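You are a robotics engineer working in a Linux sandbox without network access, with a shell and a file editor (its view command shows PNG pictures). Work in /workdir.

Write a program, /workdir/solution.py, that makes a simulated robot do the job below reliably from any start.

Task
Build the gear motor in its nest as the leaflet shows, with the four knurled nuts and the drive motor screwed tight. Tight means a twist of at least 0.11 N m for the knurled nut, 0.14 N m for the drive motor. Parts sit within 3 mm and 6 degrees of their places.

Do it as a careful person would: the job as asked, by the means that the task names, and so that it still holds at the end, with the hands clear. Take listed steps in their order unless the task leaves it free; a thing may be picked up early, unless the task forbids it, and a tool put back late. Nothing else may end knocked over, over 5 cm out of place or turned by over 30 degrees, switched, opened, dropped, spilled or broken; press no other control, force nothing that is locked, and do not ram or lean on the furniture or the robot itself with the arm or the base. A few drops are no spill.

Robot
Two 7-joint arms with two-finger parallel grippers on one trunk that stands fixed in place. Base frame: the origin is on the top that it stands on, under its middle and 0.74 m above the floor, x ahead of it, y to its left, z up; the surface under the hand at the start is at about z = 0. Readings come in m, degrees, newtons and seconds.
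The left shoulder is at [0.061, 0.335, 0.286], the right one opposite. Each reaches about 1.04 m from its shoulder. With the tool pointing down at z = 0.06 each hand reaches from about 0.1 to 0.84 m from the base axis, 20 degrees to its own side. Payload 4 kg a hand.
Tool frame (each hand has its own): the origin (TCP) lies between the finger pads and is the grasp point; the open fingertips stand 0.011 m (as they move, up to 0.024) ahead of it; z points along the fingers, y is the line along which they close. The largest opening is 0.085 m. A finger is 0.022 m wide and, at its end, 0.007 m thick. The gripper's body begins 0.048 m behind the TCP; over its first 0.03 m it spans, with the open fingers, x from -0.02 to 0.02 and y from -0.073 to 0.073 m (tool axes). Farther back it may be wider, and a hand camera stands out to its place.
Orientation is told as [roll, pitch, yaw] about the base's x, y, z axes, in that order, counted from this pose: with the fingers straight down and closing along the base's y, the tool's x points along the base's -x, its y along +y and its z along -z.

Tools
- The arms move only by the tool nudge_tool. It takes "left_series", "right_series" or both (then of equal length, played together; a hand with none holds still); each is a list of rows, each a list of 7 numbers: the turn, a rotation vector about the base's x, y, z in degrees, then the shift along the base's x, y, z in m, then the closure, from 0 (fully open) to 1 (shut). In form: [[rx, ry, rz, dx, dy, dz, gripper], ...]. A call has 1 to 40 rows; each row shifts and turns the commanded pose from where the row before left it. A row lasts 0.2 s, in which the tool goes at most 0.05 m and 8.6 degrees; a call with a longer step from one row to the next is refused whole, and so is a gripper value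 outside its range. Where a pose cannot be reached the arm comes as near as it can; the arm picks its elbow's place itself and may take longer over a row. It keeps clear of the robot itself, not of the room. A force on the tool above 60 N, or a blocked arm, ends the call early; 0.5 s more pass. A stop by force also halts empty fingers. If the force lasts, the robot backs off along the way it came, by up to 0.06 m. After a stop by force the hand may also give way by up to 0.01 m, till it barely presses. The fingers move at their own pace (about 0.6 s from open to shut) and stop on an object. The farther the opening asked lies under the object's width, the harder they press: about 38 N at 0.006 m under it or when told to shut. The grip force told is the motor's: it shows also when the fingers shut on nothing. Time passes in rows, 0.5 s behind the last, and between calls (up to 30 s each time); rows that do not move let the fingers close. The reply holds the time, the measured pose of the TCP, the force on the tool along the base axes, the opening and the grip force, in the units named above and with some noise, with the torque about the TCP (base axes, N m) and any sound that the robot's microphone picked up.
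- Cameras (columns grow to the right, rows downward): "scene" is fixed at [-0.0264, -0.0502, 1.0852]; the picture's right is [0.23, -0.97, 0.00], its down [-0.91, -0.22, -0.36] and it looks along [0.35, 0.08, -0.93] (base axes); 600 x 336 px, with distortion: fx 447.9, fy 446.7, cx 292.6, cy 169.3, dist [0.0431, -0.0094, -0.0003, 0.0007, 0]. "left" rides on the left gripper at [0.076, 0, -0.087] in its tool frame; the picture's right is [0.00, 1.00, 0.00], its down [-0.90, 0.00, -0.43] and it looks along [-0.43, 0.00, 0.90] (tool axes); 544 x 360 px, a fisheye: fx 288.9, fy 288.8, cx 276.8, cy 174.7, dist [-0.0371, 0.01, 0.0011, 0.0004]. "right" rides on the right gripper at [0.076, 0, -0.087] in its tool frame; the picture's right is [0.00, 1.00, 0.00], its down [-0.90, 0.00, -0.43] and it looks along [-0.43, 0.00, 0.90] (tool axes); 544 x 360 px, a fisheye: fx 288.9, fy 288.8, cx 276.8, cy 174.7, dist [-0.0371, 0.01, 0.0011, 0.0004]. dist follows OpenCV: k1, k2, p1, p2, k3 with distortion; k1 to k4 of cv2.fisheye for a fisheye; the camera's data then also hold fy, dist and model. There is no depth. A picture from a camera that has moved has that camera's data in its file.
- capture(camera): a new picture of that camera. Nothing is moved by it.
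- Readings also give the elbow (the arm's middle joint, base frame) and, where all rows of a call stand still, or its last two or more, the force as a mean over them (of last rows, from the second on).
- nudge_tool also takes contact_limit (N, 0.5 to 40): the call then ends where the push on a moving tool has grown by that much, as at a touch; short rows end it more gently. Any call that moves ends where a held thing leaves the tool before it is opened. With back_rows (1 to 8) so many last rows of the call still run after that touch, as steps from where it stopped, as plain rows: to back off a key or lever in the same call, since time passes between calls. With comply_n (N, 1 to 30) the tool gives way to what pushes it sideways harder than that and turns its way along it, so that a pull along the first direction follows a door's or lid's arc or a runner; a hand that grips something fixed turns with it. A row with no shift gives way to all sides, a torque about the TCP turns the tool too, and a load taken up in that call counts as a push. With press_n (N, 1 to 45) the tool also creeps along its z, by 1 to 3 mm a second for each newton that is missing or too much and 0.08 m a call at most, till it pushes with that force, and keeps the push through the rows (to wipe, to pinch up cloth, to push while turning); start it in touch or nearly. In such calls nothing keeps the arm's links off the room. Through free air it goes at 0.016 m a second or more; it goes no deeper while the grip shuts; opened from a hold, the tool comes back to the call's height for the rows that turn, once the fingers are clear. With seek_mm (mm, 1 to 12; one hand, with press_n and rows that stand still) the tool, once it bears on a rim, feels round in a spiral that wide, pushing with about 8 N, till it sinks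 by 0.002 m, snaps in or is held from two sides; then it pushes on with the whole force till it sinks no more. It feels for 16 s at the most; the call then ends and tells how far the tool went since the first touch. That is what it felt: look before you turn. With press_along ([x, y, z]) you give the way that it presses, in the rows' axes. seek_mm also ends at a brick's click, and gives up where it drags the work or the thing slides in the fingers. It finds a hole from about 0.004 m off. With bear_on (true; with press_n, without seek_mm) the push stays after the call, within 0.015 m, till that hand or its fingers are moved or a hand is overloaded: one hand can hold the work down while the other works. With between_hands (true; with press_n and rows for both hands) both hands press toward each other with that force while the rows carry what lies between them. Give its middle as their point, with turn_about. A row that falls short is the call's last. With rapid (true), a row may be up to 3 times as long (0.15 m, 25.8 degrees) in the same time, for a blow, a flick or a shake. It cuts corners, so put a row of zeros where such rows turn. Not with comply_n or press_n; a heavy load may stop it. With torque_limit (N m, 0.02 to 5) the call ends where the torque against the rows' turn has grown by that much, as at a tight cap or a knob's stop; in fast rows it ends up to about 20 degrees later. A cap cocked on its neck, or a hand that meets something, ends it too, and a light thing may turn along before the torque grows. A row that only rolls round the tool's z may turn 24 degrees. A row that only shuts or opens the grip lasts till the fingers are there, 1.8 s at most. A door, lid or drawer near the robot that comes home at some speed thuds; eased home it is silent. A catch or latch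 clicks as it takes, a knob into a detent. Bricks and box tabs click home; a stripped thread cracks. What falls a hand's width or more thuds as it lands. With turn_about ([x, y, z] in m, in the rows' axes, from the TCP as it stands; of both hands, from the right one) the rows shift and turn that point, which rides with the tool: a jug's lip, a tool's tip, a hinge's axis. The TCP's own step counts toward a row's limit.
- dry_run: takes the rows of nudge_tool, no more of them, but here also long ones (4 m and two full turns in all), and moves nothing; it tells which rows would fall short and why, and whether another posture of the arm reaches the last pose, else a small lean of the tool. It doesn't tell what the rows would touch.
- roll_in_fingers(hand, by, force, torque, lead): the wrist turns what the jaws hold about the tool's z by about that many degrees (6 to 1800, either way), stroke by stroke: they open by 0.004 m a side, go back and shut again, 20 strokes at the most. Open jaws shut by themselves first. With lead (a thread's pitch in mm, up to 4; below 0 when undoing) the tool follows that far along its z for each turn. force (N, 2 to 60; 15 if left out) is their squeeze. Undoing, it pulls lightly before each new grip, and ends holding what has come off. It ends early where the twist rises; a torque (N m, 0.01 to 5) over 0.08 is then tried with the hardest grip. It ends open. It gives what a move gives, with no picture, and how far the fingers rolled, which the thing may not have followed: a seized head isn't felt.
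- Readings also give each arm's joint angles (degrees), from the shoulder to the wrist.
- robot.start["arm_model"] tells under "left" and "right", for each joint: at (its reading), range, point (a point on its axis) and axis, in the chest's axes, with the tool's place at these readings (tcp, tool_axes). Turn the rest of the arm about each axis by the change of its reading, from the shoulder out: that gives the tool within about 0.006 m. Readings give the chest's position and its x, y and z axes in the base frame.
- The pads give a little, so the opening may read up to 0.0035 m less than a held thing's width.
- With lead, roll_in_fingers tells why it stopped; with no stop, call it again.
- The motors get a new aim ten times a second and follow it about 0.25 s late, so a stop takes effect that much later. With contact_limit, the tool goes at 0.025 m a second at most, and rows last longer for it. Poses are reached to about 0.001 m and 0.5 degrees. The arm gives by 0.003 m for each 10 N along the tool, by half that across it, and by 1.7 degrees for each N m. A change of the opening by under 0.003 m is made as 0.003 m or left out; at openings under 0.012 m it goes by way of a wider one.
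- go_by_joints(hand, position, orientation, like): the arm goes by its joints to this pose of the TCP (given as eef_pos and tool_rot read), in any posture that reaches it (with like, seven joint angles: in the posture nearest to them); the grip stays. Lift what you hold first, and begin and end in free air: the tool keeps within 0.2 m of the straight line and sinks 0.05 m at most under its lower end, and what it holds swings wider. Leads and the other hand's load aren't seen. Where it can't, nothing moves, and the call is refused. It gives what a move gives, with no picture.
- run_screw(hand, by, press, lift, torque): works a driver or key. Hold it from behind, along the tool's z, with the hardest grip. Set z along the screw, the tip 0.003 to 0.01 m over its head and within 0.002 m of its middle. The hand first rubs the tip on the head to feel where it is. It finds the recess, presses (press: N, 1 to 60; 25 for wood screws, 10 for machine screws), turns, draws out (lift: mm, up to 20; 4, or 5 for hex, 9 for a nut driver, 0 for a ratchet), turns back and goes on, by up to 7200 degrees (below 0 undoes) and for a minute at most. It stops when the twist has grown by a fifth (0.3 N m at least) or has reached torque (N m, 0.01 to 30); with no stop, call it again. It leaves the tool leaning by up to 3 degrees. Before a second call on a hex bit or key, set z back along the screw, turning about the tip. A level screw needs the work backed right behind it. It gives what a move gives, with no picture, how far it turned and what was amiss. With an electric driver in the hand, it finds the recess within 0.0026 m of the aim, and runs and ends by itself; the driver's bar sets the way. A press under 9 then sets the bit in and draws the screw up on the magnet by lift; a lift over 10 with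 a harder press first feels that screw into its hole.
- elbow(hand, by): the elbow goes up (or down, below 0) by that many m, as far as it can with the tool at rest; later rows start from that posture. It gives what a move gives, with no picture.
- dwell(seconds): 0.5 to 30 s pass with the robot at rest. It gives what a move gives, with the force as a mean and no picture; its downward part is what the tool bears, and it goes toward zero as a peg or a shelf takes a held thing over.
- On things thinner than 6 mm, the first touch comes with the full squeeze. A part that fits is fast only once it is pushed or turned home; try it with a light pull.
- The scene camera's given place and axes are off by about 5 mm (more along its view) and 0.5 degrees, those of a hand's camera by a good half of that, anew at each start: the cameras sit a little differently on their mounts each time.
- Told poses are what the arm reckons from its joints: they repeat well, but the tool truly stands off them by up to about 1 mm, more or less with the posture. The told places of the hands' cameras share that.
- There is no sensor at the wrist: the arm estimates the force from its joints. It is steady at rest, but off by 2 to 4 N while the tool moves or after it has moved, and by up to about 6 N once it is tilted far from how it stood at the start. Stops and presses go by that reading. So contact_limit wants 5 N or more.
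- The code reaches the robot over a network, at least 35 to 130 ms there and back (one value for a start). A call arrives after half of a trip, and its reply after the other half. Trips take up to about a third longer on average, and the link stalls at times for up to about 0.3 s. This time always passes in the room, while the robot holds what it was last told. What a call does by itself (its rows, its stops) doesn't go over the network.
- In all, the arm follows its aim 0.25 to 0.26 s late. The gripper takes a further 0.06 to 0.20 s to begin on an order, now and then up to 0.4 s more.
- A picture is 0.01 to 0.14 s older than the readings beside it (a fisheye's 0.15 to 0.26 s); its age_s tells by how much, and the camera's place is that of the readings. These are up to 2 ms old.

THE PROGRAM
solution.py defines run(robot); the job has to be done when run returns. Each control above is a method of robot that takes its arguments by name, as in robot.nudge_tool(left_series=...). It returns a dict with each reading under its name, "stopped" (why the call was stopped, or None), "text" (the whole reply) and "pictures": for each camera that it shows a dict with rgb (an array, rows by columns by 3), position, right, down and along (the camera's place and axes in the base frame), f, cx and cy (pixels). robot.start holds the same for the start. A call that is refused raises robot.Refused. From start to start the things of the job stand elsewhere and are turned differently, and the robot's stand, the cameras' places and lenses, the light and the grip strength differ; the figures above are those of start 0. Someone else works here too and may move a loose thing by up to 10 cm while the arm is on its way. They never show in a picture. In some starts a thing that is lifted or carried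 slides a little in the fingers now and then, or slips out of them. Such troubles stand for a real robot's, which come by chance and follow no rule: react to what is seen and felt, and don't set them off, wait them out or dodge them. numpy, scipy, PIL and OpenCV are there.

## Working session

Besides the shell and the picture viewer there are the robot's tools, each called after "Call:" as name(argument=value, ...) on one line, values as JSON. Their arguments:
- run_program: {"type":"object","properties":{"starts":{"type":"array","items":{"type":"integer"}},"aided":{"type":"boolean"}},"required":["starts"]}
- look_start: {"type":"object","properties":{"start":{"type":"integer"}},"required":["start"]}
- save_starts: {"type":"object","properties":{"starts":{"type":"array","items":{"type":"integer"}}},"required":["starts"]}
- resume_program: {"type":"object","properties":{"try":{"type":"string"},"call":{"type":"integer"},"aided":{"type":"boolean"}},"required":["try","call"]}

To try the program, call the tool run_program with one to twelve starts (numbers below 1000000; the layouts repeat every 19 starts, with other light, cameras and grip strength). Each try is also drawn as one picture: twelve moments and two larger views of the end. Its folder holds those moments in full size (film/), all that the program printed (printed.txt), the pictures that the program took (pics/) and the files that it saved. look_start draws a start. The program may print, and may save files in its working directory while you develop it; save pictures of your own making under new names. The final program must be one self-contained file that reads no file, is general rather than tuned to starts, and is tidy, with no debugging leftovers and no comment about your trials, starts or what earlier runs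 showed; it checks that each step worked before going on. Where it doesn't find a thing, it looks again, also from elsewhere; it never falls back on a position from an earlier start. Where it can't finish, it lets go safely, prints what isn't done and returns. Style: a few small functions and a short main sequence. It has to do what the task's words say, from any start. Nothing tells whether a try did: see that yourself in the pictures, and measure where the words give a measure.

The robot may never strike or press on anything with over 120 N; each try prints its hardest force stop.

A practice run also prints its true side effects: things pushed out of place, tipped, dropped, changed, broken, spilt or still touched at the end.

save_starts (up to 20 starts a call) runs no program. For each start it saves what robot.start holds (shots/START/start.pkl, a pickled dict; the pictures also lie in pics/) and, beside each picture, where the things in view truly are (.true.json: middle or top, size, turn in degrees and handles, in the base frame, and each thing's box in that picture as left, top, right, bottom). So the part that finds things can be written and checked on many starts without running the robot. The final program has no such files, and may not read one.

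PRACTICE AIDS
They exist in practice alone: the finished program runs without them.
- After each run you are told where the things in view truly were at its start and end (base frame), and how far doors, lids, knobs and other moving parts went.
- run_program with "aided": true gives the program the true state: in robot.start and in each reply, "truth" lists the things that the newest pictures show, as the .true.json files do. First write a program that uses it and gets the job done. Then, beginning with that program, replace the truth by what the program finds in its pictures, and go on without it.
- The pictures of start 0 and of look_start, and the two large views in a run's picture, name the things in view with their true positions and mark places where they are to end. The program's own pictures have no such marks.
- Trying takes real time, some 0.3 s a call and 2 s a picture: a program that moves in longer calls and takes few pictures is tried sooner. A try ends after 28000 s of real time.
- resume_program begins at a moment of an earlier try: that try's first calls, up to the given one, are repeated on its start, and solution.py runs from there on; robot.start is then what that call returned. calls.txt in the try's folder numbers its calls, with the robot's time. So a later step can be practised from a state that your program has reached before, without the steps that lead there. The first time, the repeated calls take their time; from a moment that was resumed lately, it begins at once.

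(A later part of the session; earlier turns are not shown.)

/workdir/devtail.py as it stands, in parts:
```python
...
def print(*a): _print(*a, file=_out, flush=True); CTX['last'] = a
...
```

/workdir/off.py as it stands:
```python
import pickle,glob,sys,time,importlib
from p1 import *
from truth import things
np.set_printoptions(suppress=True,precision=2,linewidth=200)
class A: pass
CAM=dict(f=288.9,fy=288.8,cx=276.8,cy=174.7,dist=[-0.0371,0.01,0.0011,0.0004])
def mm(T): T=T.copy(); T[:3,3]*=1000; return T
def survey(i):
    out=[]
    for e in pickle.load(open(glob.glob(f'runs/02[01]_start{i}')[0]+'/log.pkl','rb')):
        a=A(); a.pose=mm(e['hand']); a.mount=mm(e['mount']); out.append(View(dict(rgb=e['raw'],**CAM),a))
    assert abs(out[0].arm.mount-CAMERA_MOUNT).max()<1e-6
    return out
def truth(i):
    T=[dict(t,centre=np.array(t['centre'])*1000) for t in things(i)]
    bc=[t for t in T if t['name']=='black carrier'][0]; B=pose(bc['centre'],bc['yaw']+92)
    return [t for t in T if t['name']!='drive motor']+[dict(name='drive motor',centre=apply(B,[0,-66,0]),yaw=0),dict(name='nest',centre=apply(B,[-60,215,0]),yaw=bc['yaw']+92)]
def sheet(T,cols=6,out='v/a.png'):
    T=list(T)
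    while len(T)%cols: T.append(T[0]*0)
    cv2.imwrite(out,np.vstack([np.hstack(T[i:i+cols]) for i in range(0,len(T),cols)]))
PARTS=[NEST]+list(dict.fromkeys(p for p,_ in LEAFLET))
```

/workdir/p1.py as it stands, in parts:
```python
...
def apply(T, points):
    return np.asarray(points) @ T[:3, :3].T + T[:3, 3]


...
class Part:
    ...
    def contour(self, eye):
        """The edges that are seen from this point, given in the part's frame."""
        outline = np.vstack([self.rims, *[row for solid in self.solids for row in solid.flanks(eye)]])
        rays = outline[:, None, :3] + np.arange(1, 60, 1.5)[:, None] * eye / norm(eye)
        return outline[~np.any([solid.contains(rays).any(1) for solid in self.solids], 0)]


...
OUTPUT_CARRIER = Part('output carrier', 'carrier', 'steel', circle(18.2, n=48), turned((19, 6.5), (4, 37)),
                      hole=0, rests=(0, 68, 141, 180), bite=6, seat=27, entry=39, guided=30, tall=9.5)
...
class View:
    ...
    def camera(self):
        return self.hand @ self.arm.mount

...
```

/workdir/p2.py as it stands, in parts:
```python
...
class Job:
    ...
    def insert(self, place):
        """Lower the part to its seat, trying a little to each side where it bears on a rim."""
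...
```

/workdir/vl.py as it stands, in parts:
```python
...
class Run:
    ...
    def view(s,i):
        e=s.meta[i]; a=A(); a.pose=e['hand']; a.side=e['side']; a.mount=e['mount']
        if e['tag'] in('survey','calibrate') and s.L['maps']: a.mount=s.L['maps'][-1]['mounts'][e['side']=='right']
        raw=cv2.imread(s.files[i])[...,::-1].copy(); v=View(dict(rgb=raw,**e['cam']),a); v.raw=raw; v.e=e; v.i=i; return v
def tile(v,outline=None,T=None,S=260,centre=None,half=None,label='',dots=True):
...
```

```bash
cd /workdir && cat > t_tr.py <<'EOF'
from vl import *
r=Run(sys.argv[1]); N=r.L['maps'][-1]['nests'][0]
for i in eval(sys.argv[2]):
    e=r.meta[i]; print(i,e['tag'],e['step'],'t%.0f'%e['t'],e['side'])
    for t in e['truth'] or []:
        c=apply(inv(N),np.array(t['centre'])*1000)
        if norm(c[:2])<40: print('    ',t['name'][:14].ljust(14),c,'z',np.array(t['foot_top_z'])*1000-N[2,3],'yaw',t.get('yaw'),'tilt',t['tilt'])
EOF
python t_tr.py 024_start8 "[80,85,86,89,94,96]"; python - <<'EOF'
import sys; sys.path.insert(0,'/workdir')
from vl import *
r=Run('024_start8'); N=r.L['maps'][-1]['nests'][0]
sheet([tile(r.view(i),centre=apply(N,[0,0,40]),half=95,S=330,label=str(i)) for i in (79,80,85,86,87,88,89,95,96)],3)
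EOF
```

```text
80 inspect grey ring gear t643 left
     output flange  [-0.01 -0.13 35.45] z [-0.55 70.45] yaw 90.0 tilt 0
     bronze bush    [-0.01 -0.13 12.45] z [ 3.45 21.45] yaw 87.0 tilt 1
     output carrier [-0.01 -0.13 10.45] z [-16.55  37.45] yaw -113.0 tilt 1
     brass planet g [ 4.97 11.88 32.45] z [27.45 37.45] yaw 169.0 tilt 1
     brass planet g [  8.   -10.11  32.45] z [27.45 37.45] yaw 163.0 tilt 1
     brass planet g [-7.02  5.86 35.45] z [24.45 45.45] yaw -138.0 tilt 90
     grey ring gear [ 0.99 -0.12 27.45] z [15.45 38.45] yaw 90.0 tilt 0
85 sits_true black carrier t683 left
     output flange  [-0.01 -0.13 35.45] z [-0.55 70.45] yaw 90.0 tilt 0
     bronze bush    [-0.01 -0.13 12.45] z [ 3.45 21.45] yaw 87.0 tilt 1
     output carrier [-0.01 -0.13 10.45] z [-16.55  37.45] yaw -113.0 tilt 1
     black carrier  [-0.01 -0.13 94.45] z [ 82.45 107.45] yaw -121.0 tilt 0
     brass planet g [ 4.97 11.88 32.45] z [27.45 37.45] yaw 169.0 tilt 1
     brass planet g [  8.   -10.11  32.45] z [27.45 37.45] yaw 163.0 tilt 1
     brass planet g [-7.02  5.86 35.45] z [24.45 45.45] yaw -138.0 tilt 90
     grey ring gear [ 0.99 -0.12 27.45] z [15.45 38.45] yaw 90.0 tilt 0
86 inspect black carrier t747 left
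     output flange  [-0.01 -0.13 35.45] z [-0.55 70.45] yaw 90.0 tilt 0
     bronze bush    [-0.01 -0.13 12.45] z [ 3.45 21.45] yaw 87.0 tilt 0
     output carrier [-0.01 -0.13 10.45] z [-16.55  36.45] yaw -110.0 tilt 0
     black carrier  [-0.01 -0.13 43.45] z [27.45 58.45] yaw -121.0 tilt 9
     brass planet g [ 3.97 11.88 32.45] z [27.45 37.45] yaw 172.0 tilt 0
     brass planet g [  8.   -10.11  32.45] z [27.45 37.45] yaw 166.0 tilt 0
     brass planet g [-11.02   7.86  34.45] z [24.45 45.45] yaw -129.0 tilt 90
     grey ring gear [-1.01 -0.13 27.45] z [15.45 38.45] yaw 90.0 tilt 0
89 inspect black carrier t759 left
     output flange  [-0.01 -0.13 35.45] z [-0.55 70.45] yaw 90.0 tilt 0
     bronze bush    [-0.01 -0.13 12.45] z [ 3.45 21.45] yaw 87.0 tilt 0
     output carrier [-0.01 -0.13 10.45] z [-16.55  36.45] yaw -110.0 tilt 0
     black carrier  [-0.01 -0.13 43.45] z [27.45 58.45] yaw -121.0 tilt 9
     brass planet g [ 3.97 11.88 32.45] z [27.45 37.45] yaw 172.0 tilt 0
     brass planet g [  8.   -10.11  32.45] z [27.45 37.45] yaw 166.0 tilt 0
     brass planet g [-11.02   7.86  34.45] z [24.45 45.45] yaw -129.0 tilt 90
     grey ring gear [-1.01 -0.13 27.45] z [15.45 38.45] yaw 90.0 tilt 0
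94 sits_true white planet gear t825 left
     output flange  [-0.01 -0.13 35.45] z [-0.55 70.45] yaw 90.0 tilt 0
     bronze bush    [-0.01 -0.13 12.45] z [ 3.45 21.45] yaw 87.0 tilt 0
     output carrier [-0.01 -0.13 10.45] z [-16.55  36.45] yaw -110.0 tilt 0
     black carrier  [-0.01 -0.13 43.45] z [27.45 58.45] yaw -121.0 tilt 9
     brass planet g [ 3.97 11.88 32.45] z [27.45 37.45] yaw 172.0 tilt 0
     brass planet g [  8.   -10.11  32.45] z [27.45 37.45] yaw 166.0 tilt 0
     brass planet g [-11.02   7.86  34.45] z [24.45 45.45] yaw -129.0 tilt 90
     white planet g [ 6.97 10.88 87.45] z [82.45 92.45] yaw -68.0 tilt 0
     grey ring gear [-1.01 -0.13 27.45] z [15.45 38.45] yaw 90.0 tilt 0
96 inspect white planet gear t841 left
     output flange  [-0.01 -0.13 35.45] z [-0.55 70.45] yaw 90.0 tilt 0
     bronze bush    [-0.01 -0.13 12.45] z [ 3.45 21.45] yaw 87.0 tilt 0
     output carrier [-0.01 -0.13 10.45] z [-16.55  36.45] yaw -110.0 tilt 0
     black carrier  [-0.01 -0.13 43.45] z [27.45 58.45] yaw -119.0 tilt 9
     brass planet g [ 3.97 11.88 32.45] z [27.45 37.45] yaw 172.0 tilt 0
     brass planet g [  8.   -10.11  32.45] z [27.45 37.45] yaw 166.0 tilt 0
     brass planet g [-12.02   7.86  34.45] z [24.45 45.45] yaw -128.0 tilt 90
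     white planet g [ 6.97  9.88 51.45] z [45.45 58.45] yaw -67.0 tilt 9
     grey ring gear [-1.01 -0.13 27.45] z [15.45 38.45] yaw 90.0 tilt 0
```

View /workdir/v/a.png

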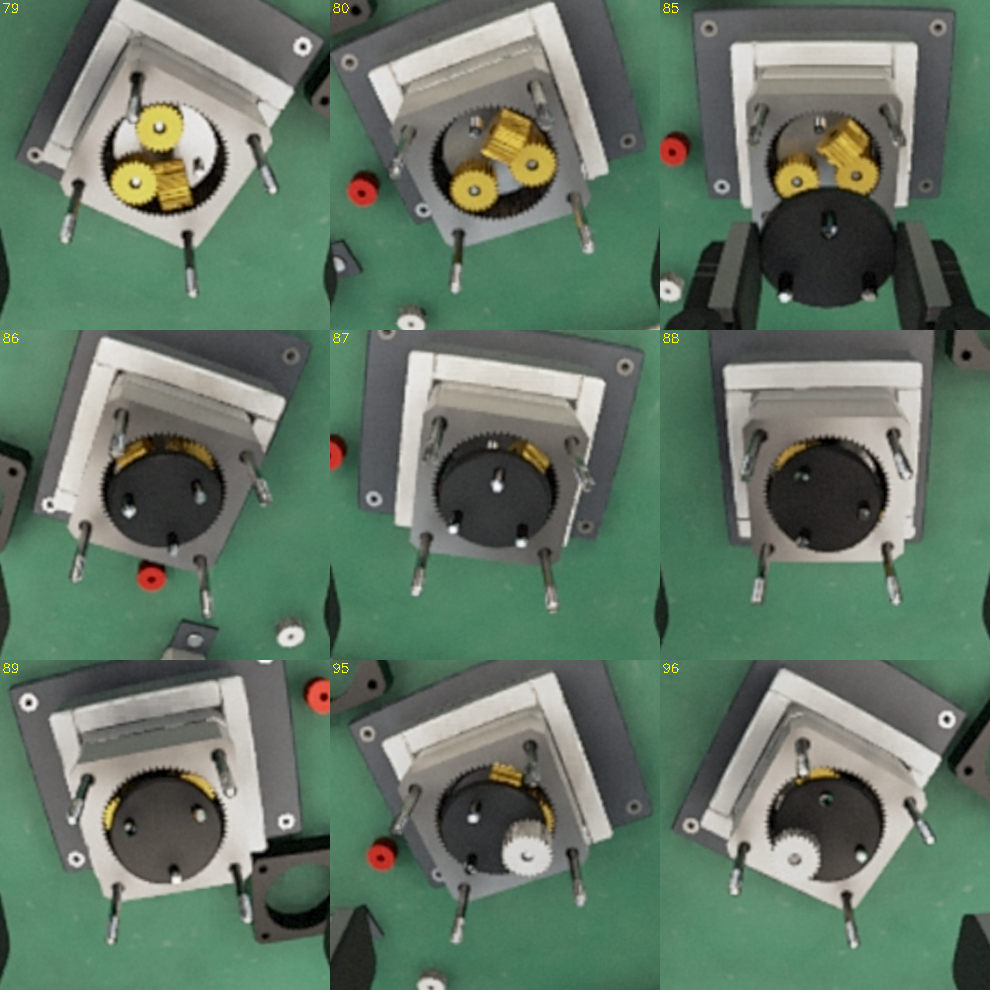

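```bash
cd /workdir && python t_tr.py 024_start8 "[60,65,70,75,78,79]"; ls runs/024_start8 | head; head -3 runs/024_start8/calls.txt | cut -c1-300;  grep -nE "t ?= ?6(2[2-9]|3[0-3])\b|\b6(2[2-9]|3[0-3])\.[0-9] s" runs/024_start8/calls.txt | cut -c1-260 | head -20
```

```text
60 inspect output carrier t478 left
     output flange  [ 0.99 -0.12 35.45] z [-0.55 70.45] yaw 90.0 tilt 0
     bronze bush    [ 0.99 -0.12 12.45] z [ 3.45 21.45] yaw 88.0 tilt 0
     output carrier [ 0.99 -0.12 10.45] z [-16.55  36.45] yaw -119.0 tilt 0
65 inspect brass planet gear t516 left
     output flange  [ 0.99 -0.12 35.45] z [-0.55 70.45] yaw 90.0 tilt 0
     bronze bush    [ 0.99 -0.12 12.45] z [ 3.45 21.45] yaw 88.0 tilt 0
     output carrier [ 0.99 -0.12 10.45] z [-16.55  36.45] yaw -119.0 tilt 0
     brass planet g [ 7.97 10.89 32.45] z [27.45 37.45] yaw 161.0 tilt 0
70 inspect brass planet gear t558 left
     output flange  [ 0.99 -0.12 35.45] z [-0.55 70.45] yaw 90.0 tilt 0
     bronze bush    [ 0.99 -0.12 12.45] z [ 3.45 21.45] yaw 88.0 tilt 0
     output carrier [ 0.99 -0.12 10.45] z [-16.55  36.45] yaw -119.0 tilt 0
     brass planet g [ 7.97 10.89 32.45] z [27.45 37.45] yaw 161.0 tilt 0
     brass planet g [-12.01  -0.14  32.45] z [27.45 37.45] yaw 80.0 tilt 0
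75 inspect brass planet gear t595 left
     output flange  [-0.01 -0.13 35.45] z [-0.55 70.45] yaw 90.0 tilt 0
     bronze bush    [-0.01 -0.13 12.45] z [ 3.45 21.45] yaw 87.0 tilt 1
     output carrier [-0.01 -0.13 10.45] z [-16.55  37.45] yaw -113.0 tilt 1
     brass planet g [ 4.97 11.88 32.45] z [27.45 37.45] yaw 169.0 tilt 1
     brass planet g [  8.   -10.11  32.45] z [27.45 37.45] yaw 163.0 tilt 1
     brass planet g [-7.02  6.86 35.45] z [24.45 45.45] yaw -138.0 tilt 90
78 sits_true grey ring gear t622 left
     output flange  [-0.01 -0.13 35.45] z [-0.55 70.45] yaw 90.0 tilt 0
     bronze bush    [-0.01 -0.13 12.45] z [ 3.45 21.45] yaw 87.0 tilt 1
     output carrier [-0.01 -0.13 10.45] z [-16.55  37.45] yaw -113.0 tilt 1
     brass planet g [ 4.97 11.88 32.45] z [27.45 37.45] yaw 169.0 tilt 1
     brass planet g [  8.   -10.11  32.45] z [27.45 37.45] yaw 163.0 tilt 1
     brass planet g [-7.02  6.86 35.45] z [24.45 45.45] yaw -138.0 tilt 90
     grey ring gear [-0.01 -0.13 93.45] z [ 82.45 105.45] yaw 89.0 tilt 0
79 inspect grey ring gear t637 left
     output flange  [-0.01 -0.13 35.45] z [-0.55 70.45] yaw 90.0 tilt 0
     bronze bush    [-0.01 -0.13 12.45] z [ 3.45 21.45] yaw 87.0 tilt 1
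     output carrier [-0.01 -0.13 10.45] z [-16.55  37.45] yaw -113.0 tilt 1
     brass planet g [ 4.97 11.88 32.45] z [27.45 37.45] yaw 169.0 tilt 1
     brass planet g [  8.   -10.11  32.45] z [27.45 37.45] yaw 163.0 tilt 1
     brass planet g [-7.02  5.86 35.45] z [24.45 45.45] yaw -138.0 tilt 90
     grey ring gear [ 0.99 -0.12 27.45] z [15.45 38.45] yaw 90.0 tilt 0
calls.txt
film
film.png
log.pkl
log.txt
pics
printed.txt
solution.py
1 1.1 s nudge_tool
2 8.9 s go_by_joints
3 10.0 s nudge_tool
423:423 622.9 s nudge_tool
424:424 623.8 s nudge_tool
425:425 624.7 s nudge_tool
426:426 625.7 s nudge_tool
427:427 631.0 s nudge_tool
428:428 632.0 s nudge_tool
429:429 633.3 s nudge_tool
```

```bash
cd /workdir && python t_tr.py 024_start7 "[58,61,66,71,72,73]"; grep -nE "\b5(3[4-9]|4[0-6])\.[0-9] s" runs/024_start7/calls.txt | cut -c1-260 | head -20
```

```text
58 sight brass planet gear t410 right
     output flange  [-0.13 -0.07 35.73] z [-0.27 70.73] yaw 0.0 tilt 0
     bronze bush    [-0.13 -0.07 12.73] z [ 3.73 21.73] yaw -163.0 tilt 0
     output carrier [-0.13 -0.07 10.73] z [-16.27  36.73] yaw 30.0 tilt 0
61 inspect brass planet gear t448 right
     output flange  [-0.13 -0.07 35.73] z [-0.27 70.73] yaw 0.0 tilt 0
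     bronze bush    [-0.13 -0.07 12.73] z [ 3.73 21.73] yaw -163.0 tilt 0
     output carrier [-0.13 -0.07 10.73] z [-16.27  36.73] yaw 31.0 tilt 0
     brass planet g [ 5.88 10.93 32.73] z [27.73 37.73] yaw -38.0 tilt 0
66 inspect brass planet gear t484 right
     output flange  [-0.13 -0.07 35.73] z [-0.27 70.73] yaw 0.0 tilt 0
     bronze bush    [-0.13 -0.07 12.73] z [ 3.73 21.73] yaw -163.0 tilt 0
     output carrier [-0.13 -1.07 10.73] z [-16.27  36.73] yaw 32.0 tilt 0
     brass planet g [-13.13  -1.06  32.73] z [27.73 37.73] yaw -95.0 tilt 0
     brass planet g [ 5.88 10.93 32.73] z [27.73 37.73] yaw -37.0 tilt 0
71 sits_true brass planet gear t534 left
     output flange  [-0.13 -0.07 35.73] z [-0.27 70.73] yaw 0.0 tilt 0
     bronze bush    [-0.13 -0.07 12.73] z [ 3.73 21.73] yaw -163.0 tilt 0
     output carrier [-0.13 -1.07 10.73] z [-16.27  36.73] yaw 32.0 tilt 0
     brass planet g [  5.86 -11.07  87.73] z [82.73 92.73] yaw 18.0 tilt 0
     brass planet g [-13.13  -1.06  32.73] z [27.73 37.73] yaw -95.0 tilt 0
     brass planet g [ 5.88 10.93 32.73] z [27.73 37.73] yaw -37.0 tilt 0
72 inspect brass planet gear t552 left
     output flange  [-1.13  0.93 35.73] z [-0.27 70.73] yaw 0.0 tilt 0
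     bronze bush    [-1.13  0.93 12.73] z [ 3.73 21.73] yaw -162.0 tilt 1
     output carrier [-1.13  0.93 10.73] z [-16.27  37.73] yaw 68.0 tilt 1
     brass planet g [ 11.86 -16.08  31.73] z [22.73 40.73] yaw 35.0 tilt 51
     brass planet g [-2.12 13.93 32.73] z [27.73 37.73] yaw -38.0 tilt 1
73 inspect brass planet gear t558 left
     output flange  [-1.13  0.93 35.73] z [-0.27 70.73] yaw 0.0 tilt 0
     bronze bush    [-1.13  0.93 12.73] z [ 3.73 21.73] yaw -162.0 tilt 1
     output carrier [-1.13  0.93 10.73] z [-16.27  37.73] yaw 68.0 tilt 1
     brass planet g [ 11.86 -16.08  31.73] z [22.73 40.73] yaw 35.0 tilt 51
     brass planet g [-2.12 13.93 32.73] z [27.73 37.73] yaw -38.0 tilt 1
353:353 534.2 s dwell
354:354 534.3 s capture
355:355 535.3 s nudge_tool
356:356 537.7 s nudge_tool
357:357 538.8 s nudge_tool
358:358 539.8 s nudge_tool
359:359 540.7 s nudge_tool
360:360 541.7 s nudge_tool
361:361 542.8 s nudge_tool
362:362 543.5 s nudge_tool
363:363 545.2 s nudge_tool
364:364 546.3 s nudge_tool
```

```bash
cd /workdir && for d in runs/024_start*; do echo -n "$d: "; grep -E "inspect [0-9N]" $d/log.txt | head -14 | awk '{printf "%s/%s ", substr($3,1,3), $NF}'; echo; done; awk '/== black carrier/{n++} n>=1' runs/024_start14/log.txt | grep -v "fit sight" | cut -c1-170 | head -64
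```

```text
runs/024_start10: 0/y-0.0 0/y-0.0 0/y-0.5 0/y1.1 0/y2.5 0/y0.4 0/y0.4 0/y1.0 0/y2.2 0/y3.7 0/y1.8 0/y1.8 0/y1.8 
runs/024_start12: 0/y-0.0 0/y-0.0 0/y-0.7 0/y-3.7 0/y1.0 0/y2.5 0/y2.5 0/y-0.2 0/y-0.4 0/y-0.9 0/y-3.5 0/y-3.5 0/y-3.5 
runs/024_start13: 0/y-0.0 0/y-0.0 
runs/024_start14: 0/y-0.0 0/y-0.0 0/y0.3 0/y-0.9 0/y-0.7 0/y-0.4 44./y-0.4 0/y-0.4 0/y0.3 0/y2.2 6.7/y2.2 0/y8.1 
runs/024_start15: 0/y-0.0 0/y-0.0 0/y0.3 0/y-0.9 0/y-3.5 0/y-0.7 0/y-0.7 0/y2.0 0/y4.2 0/y2.5 0/y1.2 0/y1.2 0/y1.2 
runs/024_start16: 0/y-0.0 Non/y-0.0 0/y0.4 0/y2.0 0/y3.4 0/y0.5 0/y0.5 0/y1.9 0/y3.0 0/y-1.6 0/y-1.3 0/y-1.3 0/y-1.3 
runs/024_start17: 0/y-0.0 0/y-0.0 
runs/024_start2: 0/y-0.0 0/y-0.0 0/y2.3 0/y4.3 0/y3.7 0/y0.1 0/y0.1 0/y-0.8 0/y-0.3 0/y-1.3 0/y6.0 0/y6.0 0/y6.0 
runs/024_start3: 0/y-0.0 0/y-0.0 0/y0.5 0/y0.3 0/y-0.1 
runs/024_start5: 0/y-0.0 0/y-0.0 0/y0.6 0/y-0.9 0/y3.0 2.5/y-0.0 
runs/024_start7: 0/y-0.0 0/y-0.0 0/y-0.2 0/y0.8 0/y4.5 Non/y-0.0 0/y-1.2 Non/y-1.2 
runs/024_start8: 0/y-0.0 0/y-0.0 0/y1.3 0/y-0.1 0/y2.6 0/y0.5 0/y0.5 0/y-1.7 3.8/y-1.7 Non/y-1.7 0/y4.1 
  775 == black carrier real 745
  775   plan [ 400.  -114.    50.6] y-0.0 left tw-37 t-0 direct room 10.0 m158 
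  782    pins 57.5 [60.0, 57.25]
  782   plan [ 399.6  -115.74   50.6 ] y57.5 left tw-40 t-0 direct room 8.0 m157 
  788    pins 57.75 [48.0, 57.75]
  796   picked w38.0 f 35.8 [ -0.23   0.   -19.55] y-30.0
  802    held v88 q0.67 [0.   0.01 1.06]
  802    TRUE held [ 0.82  0.14 -2.15] top 0.4 tilt 0
  808    lower insert left 0.70 [-0.7 -1.4  3.6] [-0.5 -0.1]
  830    fit inspect v92 q0.44 d [ 0.16 -0.38  0.57] y-0.0 z76.1
  830    pins 60.25 [61.25, 60.5, 62.25, 59.0]
  830    inspect 0 carrier [0.02 0.52 0.  ] y0.3
in place: black carrier
  830 == white planet gear real 798
  836   plan [260. 140.  10.] y-0.0 right tw83 t-0 direct room 4.0 m111 
  856   picked w15.6 f 30.1 [ -0.01  -0.   -19.05] y-0.0
  862    held v95 q0.85 [0.   0.04 1.28]
  862    TRUE held [ 0.33  0.22 -5.65] top -0.6 tilt 0
  869    lower insert left -0.10 [-0.4 -0.3  0.8] [ 0.1 -0.1]
  883    fit inspect v97 q0.82 d [-0.67 -0.35  0.46] y0.0 z86.5
  883    inspect 0 carrier [0.02 0.52 0.  ] y2.2
in place: white planet gear
  883 == white planet gear real 840
  888   plan [ 350. -184.   10.] y-0.0 left tw-119 t-0 RESTAGE room 4.0 m135 
  914   picked w15.6 f 30.0 [  5.08   0.   -19.15] y-0.0
  930    lower set_down left 6.15 [-0.9 -1.2  1.3] [ 0.  -0.4]
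  933   set down [480. 320.  10.] y180.0
  933   plan [480. 320.  10.] y180.0 left tw1 t-0 direct room 10.0 m184 
  951   picked w15.6 f 29.9 [  0.3    0.   -19.35] y-0.0
  956    held v102 q0.82 [0.02 0.1  0.74]
  956    TRUE held [ 11.93 -19.7  -44.26] top -39.1 tilt 0
  956    TRUE held [ 0.73  0.55 -5.15] top -0.1 tilt 1
  961    lower insert left -0.40 [-0.2 -0.4  0.5] [-0.1  0.2]
  974    fit inspect v104 q0.18 d [ 0.22 -0.23 -0.92] y-0.0 z84.8
  974    fit inspect v104 q0.51 d [ 2.03 -1.04 -0.03] y-0.0 z92.5
  974    inspect 6.718818001171712 carrier [0.02 0.52 0.  ] y2.2
  996    TROUBLE ['leave', 'take_again', 'grasp'] it is not in the fingers
white planet gear: it is not in the fingers; trying again
 1086 survey 18
 1086   plan [310. -78.  10.] y-0.0 right tw-0 t-0 direct room 10.0 m119 
 1101   plan [309.28 -77.73  10.  ] y-0.0 right tw-0 t-0 direct room 10.0 m119 
 1117   picked w15.2 f 30.8 [ -0.34   0.   -19.65] y0.0
 1120    held v127 q0.76 [-0.01  0.04  0.63]
 1120    TRUE held [ -2.33   2.36 -44.05] top -39.0 tilt 0
 1120    TRUE held [ 0.12 -0.27 -6.05] top -1.0 tilt 0
 1131    lower insert left 5.20 [-0.4 -1.1  3. ] [0.2 0.6]
 1141    lower insert left 5.30 [-1.2 -0.9  1.4] [-0.1  0. ]
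 1150    lower insert left 5.20 [-2.5 -0.4  1.2] [-0.6  0.6]
 1157    lower insert left 5.30 [-0.3 -0.5  1.9] [0.  0.8]
 1164    lower insert left 5.10 [0.1 0.4 1.8] [0.2 0.8]
 1171    lower insert left 5.10 [-1.3  0.9  1.2] [0.  0.3]
 1182    lower insert left 5.30 [-1.1 -0.3  1.3] [ 0.1 -0.1]
 1189    lower insert left 5.10 [ 0.1 -0.4  1.7] [-0.4  0.5]
 1202    lower insert left 5.10 [-1.  -1.5  1. ] [0.  0.5]
 1209    lower insert left 5.00 [-1.4 -0.5  0.1] [0.1 1.1]
 1217    lower insert left 5.20 [-0.3  0.7  1.7] [0.1 0.5]
 1224    lower insert left 5.00 [-0.5  1.1  1.8] [-0.1  0.3]
 1230    lower insert left 5.00 [-2.3  0.7  1.4] [-0.1  0.5]
 1236    lower insert left 5.10 [-2.   0.8  1.6] [-0.4  0.6]
 1244    lower insert left 5.00 [-1.   0.5  1.5] [-0.4  0.8]
 1258    lower insert left 5.10 [-0.5  0.6  3. ] [-0.1  0.5]
 1263    lower insert left 4.90 [-0.6  0.5  1.5] [-0.2  0.7]
 1268    lower insert left 5.20 [-0.6  0.2  2.4] [0.2 0.3]
 1276    lower insert left 5.00 [-0.7 -0.3  0.6] [ 0.1 -0.1]
```

```bash
cd /workdir && python t_tr.py 024_start14 "[92,97,102,103,104,127]" | grep -vE "flange|bush|brass|output"; python - <<'EOF'
import sys; sys.path.insert(0,'/workdir')
from vl import *
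r=Run('024_start14'); N=r.L['maps'][-1]['nests'][0]
sheet([tile(r.view(i),centre=apply(N,[0,0,50]),half=95,S=330,label=str(i)) for i in (96,97,102,103,104,127)],3)
EOF
awk '/== grey ring/{n++} n>=1' runs/024_start14/log.txt | cut -c1-170 | head -32
```

```text
92 inspect black carrier t830 left
     black carrier  [ 0.21  1.21 40.65] z [28.65 52.65] yaw -90.0 tilt 0
     grey ring gear [ 1.21  0.21 27.65] z [15.65 38.65] yaw 89.0 tilt 0
97 inspect white planet gear t883 right
     black carrier  [-0.79  1.21 40.65] z [28.65 52.65] yaw -90.0 tilt 0
     white planet g [ 6.2  12.21 48.65] z [43.65 53.65] yaw -11.0 tilt 0
     grey ring gear [ 1.21  0.21 27.65] z [15.65 38.65] yaw 89.0 tilt 0
102 sits_true white planet gear t956 left
     black carrier  [-0.79  1.21 40.65] z [28.65 52.65] yaw -90.0 tilt 0
     white planet g [ 6.2  12.21 48.65] z [43.65 53.65] yaw -11.0 tilt 0
     white planet g [-13.79   0.19  87.65] z [82.65 92.65] yaw -67.0 tilt 1
     grey ring gear [ 1.21  0.21 27.65] z [15.65 38.65] yaw 89.0 tilt 0
103 inspect white planet gear t968 left
     black carrier  [ 3.21  0.21 40.65] z [28.65 52.65] yaw -99.0 tilt 0
     white planet g [12.2  10.22 48.65] z [43.65 53.65] yaw -19.0 tilt 0
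     white planet g [-9.79  2.19 48.65] z [43.65 53.65] yaw -76.0 tilt 0
     grey ring gear [ 1.21  0.21 27.65] z [15.65 38.65] yaw 89.0 tilt 0
104 inspect white planet gear t974 left
     black carrier  [ 3.21  0.21 40.65] z [28.65 52.65] yaw -99.0 tilt 0
     white planet g [12.2  10.22 48.65] z [43.65 53.65] yaw -19.0 tilt 0
     white planet g [-9.79  2.19 48.65] z [43.65 53.65] yaw -76.0 tilt 0
     grey ring gear [ 1.21  0.21 27.65] z [15.65 38.65] yaw 89.0 tilt 0
127 sits_true white planet gear t1120 right
     black carrier  [ 3.21  0.21 40.65] z [28.65 52.65] yaw -99.0 tilt 0
     white planet g [12.2  10.22 48.65] z [43.65 53.65] yaw -19.0 tilt 0
     white planet g [-9.79  2.19 48.65] z [43.65 53.65] yaw -76.0 tilt 0
     white planet g [-12.79   0.19  86.65] z [81.65 91.65] yaw 88.0 tilt 0
     grey ring gear [ 1.21  0.21 27.65] z [15.65 38.65] yaw 89.0 tilt 0
  620 == grey ring gear real 596
  626   plan [492. 130.  23.] y-22.5 right tw103 t-15 RESTAGE room 10.0 m117 
  638    fit sight v74 q1.00 d [0.12 0.46 0.  ] y0.6 z23.0
  641    fit sight v75 q0.96 d [-0.1  -0.08  0.85] y-0.0 z23.9
  650   picked w56.0 f 41.6 [ 0.56  0.   -2.69] y0.0 t15.0
  664    lower set_down left 7.15 [-1.5 -1.2 -2.2] [0.7 0. ]
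  677   set down [360. 340.  23.] y105.0
  677   plan [360. 340.  23.] y105.0 left tw13 t-0 direct room 10.0 m64 
  681    fit sight v76 q1.00 d [-0.07 -0.45  0.  ] y-1.2 z23.0
  684    fit sight v77 q1.00 d [-0.07 -0.06  0.23] y-0.0 z23.2
  701   picked w56.0 f 41.5 [ 0.01  0.   -3.55] y-90.0
  706    held v78 q0.82 [0.1  0.11 0.1 ]
  706    TRUE held [  0.09  -0.03 -11.55] top -0.5 tilt 0
  713    lower insert left 45.20 [ 0.2 -0.6 -2.6] [0.9 0.2]
  726    fit inspect v80 q0.28 d [ 0.04  0.72 -1.83] y0.9 z69.5
  726    fit inspect v80 q0.94 d [ 0.67 -0.18 -0.2 ] y0.0 z115.4
  726    inspect 44.04881797770689 carrier [-0.14  0.4   0.  ] y-0.4
  741   picked w56.0 f 41.3 [ 0.03  0.   -3.2 ] y-90.0
  747    held v81 q0.86 [-0.13  0.09 -0.71]
  747    TRUE held [ -1.08  -0.13 -12.2 ] top -0.2 tilt 0
  762    lower insert left 45.15 [ 0.2 -0.8 -1.4] [ 0.3 -0.6]
  775    fit inspect v83 q0.78 d [ 0.62 -0.32  0.16] y-0.6 z71.5
  775    inspect 0 carrier [-0.14  0.4   0.  ] y-0.4
in place: grey ring gear
  775 == black carrier real 745
  775   plan [ 400.  -114.    50.6] y-0.0 left tw-37 t-0 direct room 10.0 m158 
  779    fit sight v84 q1.00 d [ 0.55 -0.59  0.  ] y-0.0 z50.6
  782    fit sight v85 q0.85 d [ 0.05 -0.14  1.06] y-0.0 z51.7
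  782    pins 57.5 [60.0, 57.25]
  782   plan [ 399.6  -115.74   50.6 ] y57.5 left tw-40 t-0 direct room 8.0 m157 
  785    fit sight v86 q1.00 d [0.16 0.45 0.  ] y-0.0 z50.6
  788    fit sight v87 q0.83 d [-0.09 -0.06  0.86] y-0.0 z51.5
```

View /workdir/v/a.png

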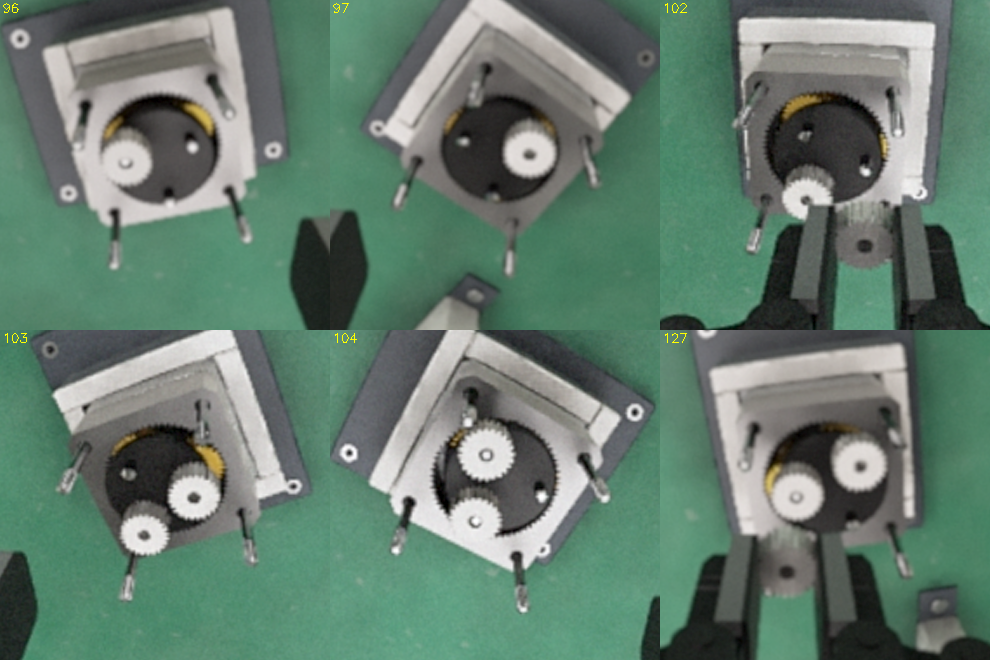

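```bash
cd /workdir && awk '/== output carrier/{n++} n>=1' runs/024_start17/log.txt | cut -c1-170 | head -42; echo; awk '/== output carrier/{n++} n>=1' runs/024_start13/log.txt | cut -c1-170 | head -60
```

```text
  370 == output carrier real 351
  370   plan [  74.  -140.    43.5] y-0.0 left tw-71 t15 RESTAGE room 10.0 m48 
  375    fit sight v50 q1.00 d [0.5  0.17 0.  ] y-0.0 z43.5
  378    fit sight v51 q0.50 d [0.05 0.04 0.58] y-0.0 z44.1
  378    TROUBLE ['pick', 'sight'] what lies there does not look like it
output carrier: what lies there does not look like it; trying again
  466 survey 18
  476   plan [402.  -40.   43.5] y-0.0 left tw-43 t-0 direct room 8.0 m206 
  482    fit sight v70 q0.23 d [ 0.75 -0.56  0.  ] y-0.0 z43.5
  485    fit sight v71 q0.19 d [0.07 0.3  1.67] y-0.0 z45.2
  485    TROUBLE ['search', 'sight'] what lies there does not look like it
  485   plan [ 24.  542.   43.5] y-0.0 left tw-52 t-15 RESTAGE room 10.0 m26 
  496    TROUBLE ['search', 'sight'] it is not where it was seen
  496    strays [[   7.53  534.82]
 [ 645.73  577.05]
 [  49.58 -491.74]
 [ 364.57 -250.55]
 [ 127.71 -180.69]
 [ 311.57 -214.58]
 [ 513.94 -133.38]]
  510    make_out v75 q0.09 [  7.53 534.82] [ -4.27 542.67  11.96] y-60.3 t141.0 cpu 1
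  510    TROUBLE ['search', 'examine'] what lies there does not look like it
  529    make_out v78 q0.26 [645.73 577.05] [631.56 586.48  20.05] y-80.5 t68.0 cpu 2
  529    TROUBLE ['search', 'examine'] what lies there does not look like it
  529    TROUBLE ['search', 'examine'] no hand reaches it
  554    make_out v81 q0.14 [ 364.57 -250.55] [ 366.61 -235.89   20.05] y-155.8 t68.0 cpu 1
  554    TROUBLE ['search', 'examine'] what lies there does not look like it
  581    make_out v84 q0.12 [ 127.71 -180.69] [ 125.06 -177.92    9.5 ] y-0.0 t180.0 cpu 2
  581    TRUE knurled nut [ 128. -180.    7.] 0
  581    TROUBLE ['search', 'examine'] what lies there does not look like it
  605    make_out v87 q0.12 [ 311.57 -214.58] [ 305.88 -220.43   11.96] y-127.2 t141.0 cpu 2
  605    TRUE knurled nut [ 312. -215.    7.] 0
  605    TROUBLE ['search', 'examine'] what lies there does not look like it
  605    TROUBLE ['search'] it was not found
output carrier: it was not found; trying again
  698 survey 18
  698   plan [402.  -40.   43.5] y-0.0 right tw49 t-0 RESTAGE room 10.0 m210 
  708    fit sight v106 q0.21 d [0.73 0.33 0.  ] y-0.0 z43.5
  711    fit sight v107 q0.22 d [0.68 0.01 0.29] y-0.0 z43.8
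  711    TROUBLE ['search', 'sight'] what lies there does not look like it
  716   plan [ 22.  548.   43.5] y-0.0 left tw-53 t-15 RESTAGE room 10.0 m31 
  721    TROUBLE ['search', 'sight'] it is not where it was seen

  372 == output carrier real 378
  372   plan [  22.  -544.    43.5] y-0.0 right tw55 t-35 RESTAGE room 10.0 m22 
  381    TROUBLE ['pick', 'sight'] it is not where it was seen
output carrier: it is not where it was seen; trying again
  473 survey 19
  473   plan [ 482.  -166.    43.5] y-0.0 right tw129 t-0 direct room 10.0 m210 
  484    fit sight v70 q0.50 d [ 0.07 -0.2   0.  ] y-0.0 z43.5
  488    fit sight v71 q0.28 d [-0.04 -0.07 -0.19] y-0.0 z43.3
  488    TROUBLE ['search', 'sight'] what lies there does not look like it
  488   plan [  24.  -544.    43.5] y-0.0 right tw55 t-35 RESTAGE room 10.0 m23 
  496    TROUBLE ['search', 'sight'] it is not where it was seen
  496    strays [[  11.74 -525.69]
 [  10.61  531.54]
 [ 481.62 -170.26]
 [ 307.72 -158.54]
 [ 161.83 -382.21]
 [ 370.39 -468.93]
 [ 358.22 -402.22]]
  496    TROUBLE ['search', 'examine'] no hand reaches it
  496    TROUBLE ['search', 'examine'] no hand reaches it
  521    make_out v75 q0.42 [ 481.62 -170.26] [ 478.25 -167.6    11.96] y153.8 t140.9 cpu 2
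  521    TRUE output carrier [ 489. -173.   26.] 141
  521    TROUBLE ['search', 'examine'] what lies there does not look like it
  548    make_out v78 q0.17 [ 307.72 -158.54] [ 317.75 -155.38   11.96] y15.0 t141.0 cpu 2
  548    TRUE knurled nut [ 308. -159.    7.] 0
  548    TROUBLE ['search', 'examine'] what lies there does not look like it
  568    make_out v81 q0.11 [ 161.83 -382.21] [ 146.06 -383.1    20.05] y-54.7 t68.0 cpu 1
  568    TRUE knurled nut [ 163. -382.    7.] 0
  568    TROUBLE ['search', 'examine'] what lies there does not look like it
  590    make_out v84 q0.13 [ 370.39 -468.93] [ 367.86 -464.67   11.96] y176.4 t141.0 cpu 2
  590    TRUE knurled nut [ 370. -469.    7.] 0
  590    TROUBLE ['search', 'examine'] what lies there does not look like it
  590    TROUBLE ['search'] it was not found
output carrier: it was not found; trying again
  680 survey 18
  680   plan [ 402.  -142.    43.5] y-0.0 right tw61 t-0 direct room 8.0 m159 
  691    fit sight v103 q0.27 d [ 1.05 -0.29  0.  ] y-0.0 z43.5
  694    fit sight v104 q0.18 d [ 0.2  -0.03 -0.4 ] y-0.0 z43.1
  694    TROUBLE ['search', 'sight'] what lies there does not look like it
  694   plan [ 482.  -164.    43.5] y-0.0 right tw129 t-0 direct room 10.0 m210 
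  700    fit sight v105 q0.42 d [ 0.11 -0.35  0.  ] y-0.0 z43.5
  703    fit sight v106 q0.25 d [-0.45  0.41 -2.29] y-0.0 z41.2
  703    TROUBLE ['search', 'sight'] what lies there does not look like it
  703    strays [[  10.58 -525.13]
 [  10.46  530.16]
 [ 482.03 -169.95]
 [ 307.92 -159.16]
 [ 161.89 -381.89]
 [ 370.06 -468.54]
 [ 358.41 -401.94]]
  703    TROUBLE ['search', 'examine'] no hand reaches it
  703    TROUBLE ['search', 'examine'] no hand reaches it
  732    make_out v109 q0.44 [ 482.03 -169.95] [ 479.18 -167.12   11.96] y151.9 t141.0 cpu 2
  732    TRUE output carrier [ 489. -173.   26.] 141
  732    TROUBLE ['search', 'examine'] what lies there does not look like it
  759    make_out v112 q0.17 [ 307.92 -159.16] [ 315.59 -159.75   11.96] y-11.4 t141.0 cpu 1
  759    TRUE knurled nut [ 308. -159.    7.] 0
  759    TROUBLE ['search', 'examine'] what lies there does not look like it
  778    make_out v115 q0.14 [ 161.89 -381.89] [ 145.24 -382.89   20.05] y-77.2 t68.0 cpu 2
  778    TRUE knurled nut [ 163. -382.    7.] 0
```

```bash
cd /workdir && python - <<'EOF'
from vl import *
T=[]
r=Run('024_start17'); f=[f for f in r.fits if f['views'][-1]==51][0]
for i in (50,51): T.append(tile(r.view(i),f['outline'],f['T'],330,label=f'17 v{i}'))
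last=None
for i,e in enumerate(r.meta):
    for t in e['truth'] or []:
        if t['name']=='output carrier':
            c=np.round(np.array(t['centre'])*1000)
            if last is None or norm(c-last)>1.5: print(i,e['tag'],e['t'],c,t['tilt']); last=c
r=Run('024_start8'); f=[f for f in r.fits if f['views'][-1]==60][0]
T.append(tile(r.view(58),f['outline'],f['T'],330,label=f'8 v58'))
r=Run('024_start13'); f=[f for f in r.fits if f['tag']=='make_out'][0]
for i in f['views']:
    v=r.view(i); T.append(tile(v,OUTPUT_CARRIER.contour(apply(inv(f['T']),v.camera[:3,3])),f['T'],330,label=f'13 v{i}'))
sheet(T,3)
EOF
grep -n "t= *[0-9]" /dev/null; awk '/== output carrier/{n++} n>=1' runs/024_start13/log.txt | grep -vE "TROUBLE|fit sight|TRUE knur|^ \[|strays" | cut -c1-150 | sed -n 16,60p
```

```text
0 survey 19.9 [  73. -141.   27.] 0
51 sight 377.7 [ 53. -56.  13.] 68
  732    make_out v109 q0.44 [ 482.03 -169.95] [ 479.18 -167.12   11.96] y151.9 t141.0 cpu 2
  732    TRUE output carrier [ 489. -173.   26.] 141
  759    make_out v112 q0.17 [ 307.92 -159.16] [ 315.59 -159.75   11.96] y-11.4 t141.0 cpu 1
  778    make_out v115 q0.14 [ 161.89 -381.89] [ 145.24 -382.89   20.05] y-77.2 t68.0 cpu 2
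  801    make_out v118 q0.13 [ 370.06 -468.54] [ 372.48 -465.77   43.5 ] y-0.0 cpu 2
output carrier: it was not found; trying again
  843    SHORT ['search', 'survey', 'go', 'call'] ['left hand out of reach, approached as far as the arm can: row 8 (row 8: joint 1 at its end (1 is a
output carrier: the left hand did not get where it was sent; trying again
  933 survey 18
  944   plan [ 28.  540.   43.5] y-0.0 left tw-54 t-35 RESTAGE room 10.0 m22 
  949   plan [ 402.  -142.    43.5] y-0.0 left tw-36 t-0 direct room 6.0 m136 
  989    make_out v149 q0.42 [ 481.47 -170.33] [ 478.86 -167.09   11.96] y151.9 t141.0 cpu 2
  989    TRUE output carrier [ 489. -173.   26.] 141
 1010    make_out v152 q0.13 [ 161.5  -381.89] [ 146.   -383.42   20.05] y-56.6 t68.0 cpu 2
 1033    make_out v155 q0.16 [ 307.75 -159.  ] [ 298.8  -149.39   11.96] y-154.7 t141.0 cpu 2
 1056    make_out v158 q0.11 [ 370.02 -468.54] [ 372.85 -464.67   11.96] y176.8 t141.0 cpu 2
output carrier: it was not found; trying again
 1145 survey 18
 1145   plan [ 482.  -166.    43.5] y-0.0 right tw129 t-0 direct room 10.0 m210 
 1159   plan [ 402.  -142.    43.5] y-0.0 right tw61 t-0 direct room 8.0 m159 
 1191    make_out v183 q0.46 [ 481.47 -169.82] [ 478.72 -167.35   11.96] y152.1 t141.0 cpu 1
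 1191    TRUE output carrier [ 489. -173.   26.] 141
 1191   plan [ 478.72 -167.35   11.96] y152.1 t141.0 right tw131 t-0 RESTAGE room 10.0 m208 
 1206   picked w38.1 f 40.4 [ -1.74   0.   -21.28] y-180.0 t141.0
 1218    lower set_down left 6.16 [ 0.  -0.9 -2.2] [-0.3 -0.1]
 1240    make_out v186 q0.43 [200. -20.] [201.17 -18.07  11.96] y62.5 t141.0 cpu 2
 1240    TRUE output carrier [196. -28.  26.] 141
output carrier: what lies there does not look like it; trying again
 1328 survey 18
 1328   plan [202.  -18.   43.5] y-0.0 right tw-6 t-0 direct room 10.0 m101 
 1339   plan [ 402.  -142.    43.5] y-0.0 right tw61 t-0 direct room 8.0 m159 
 1378    make_out v211 q0.45 [198.37 -20.29] [200.44 -18.01  11.96] y61.0 t141.0 cpu 2
 1378    TRUE output carrier [196. -28.  26.] 141
 1400    make_out v214 q0.15 [ 308.02 -158.89] [ 297.32 -151.2    11.96] y-145.9 t141.0 cpu 2
 1423    make_out v217 q0.12 [ 370.11 -468.64] [ 373.18 -465.18   11.96] y177.3 t141.0 cpu 2
 1443    make_out v220 q0.12 [ 358.26 -402.43] [ 361.36 -398.61    9.5 ] y-0.0 t180.0 cpu 2
output carrier: it was not found; trying again
 1482    SHORT ['search', 'survey', 'go', 'call'] ['left hand out of reach, approached as far as the arm can: row 8 (row 8: joint 1 at its end (1 is a
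output carrier: the left hand did not get where it was sent; trying again
 1572 survey 18
 1572   plan [202.  -18.   43.5] y-0.0 right tw-6 t-0 direct room 10.0 m101 
 1583   plan [ 402.  -142.    43.5] y-0.0 right tw61 t-0 direct room 6.0 m159 
 1620    make_out v252 q0.39 [197.91 -20.42] [199.38 -19.35  11.96] y63.3 t141.0 cpu 2
 1620    TRUE output carrier [196. -28.  26.] 141
 1643    make_out v255 q0.12 [ 370.24 -468.37] [ 371.64 -482.21   20.05] y-9.5 t68.0 cpu 2
```

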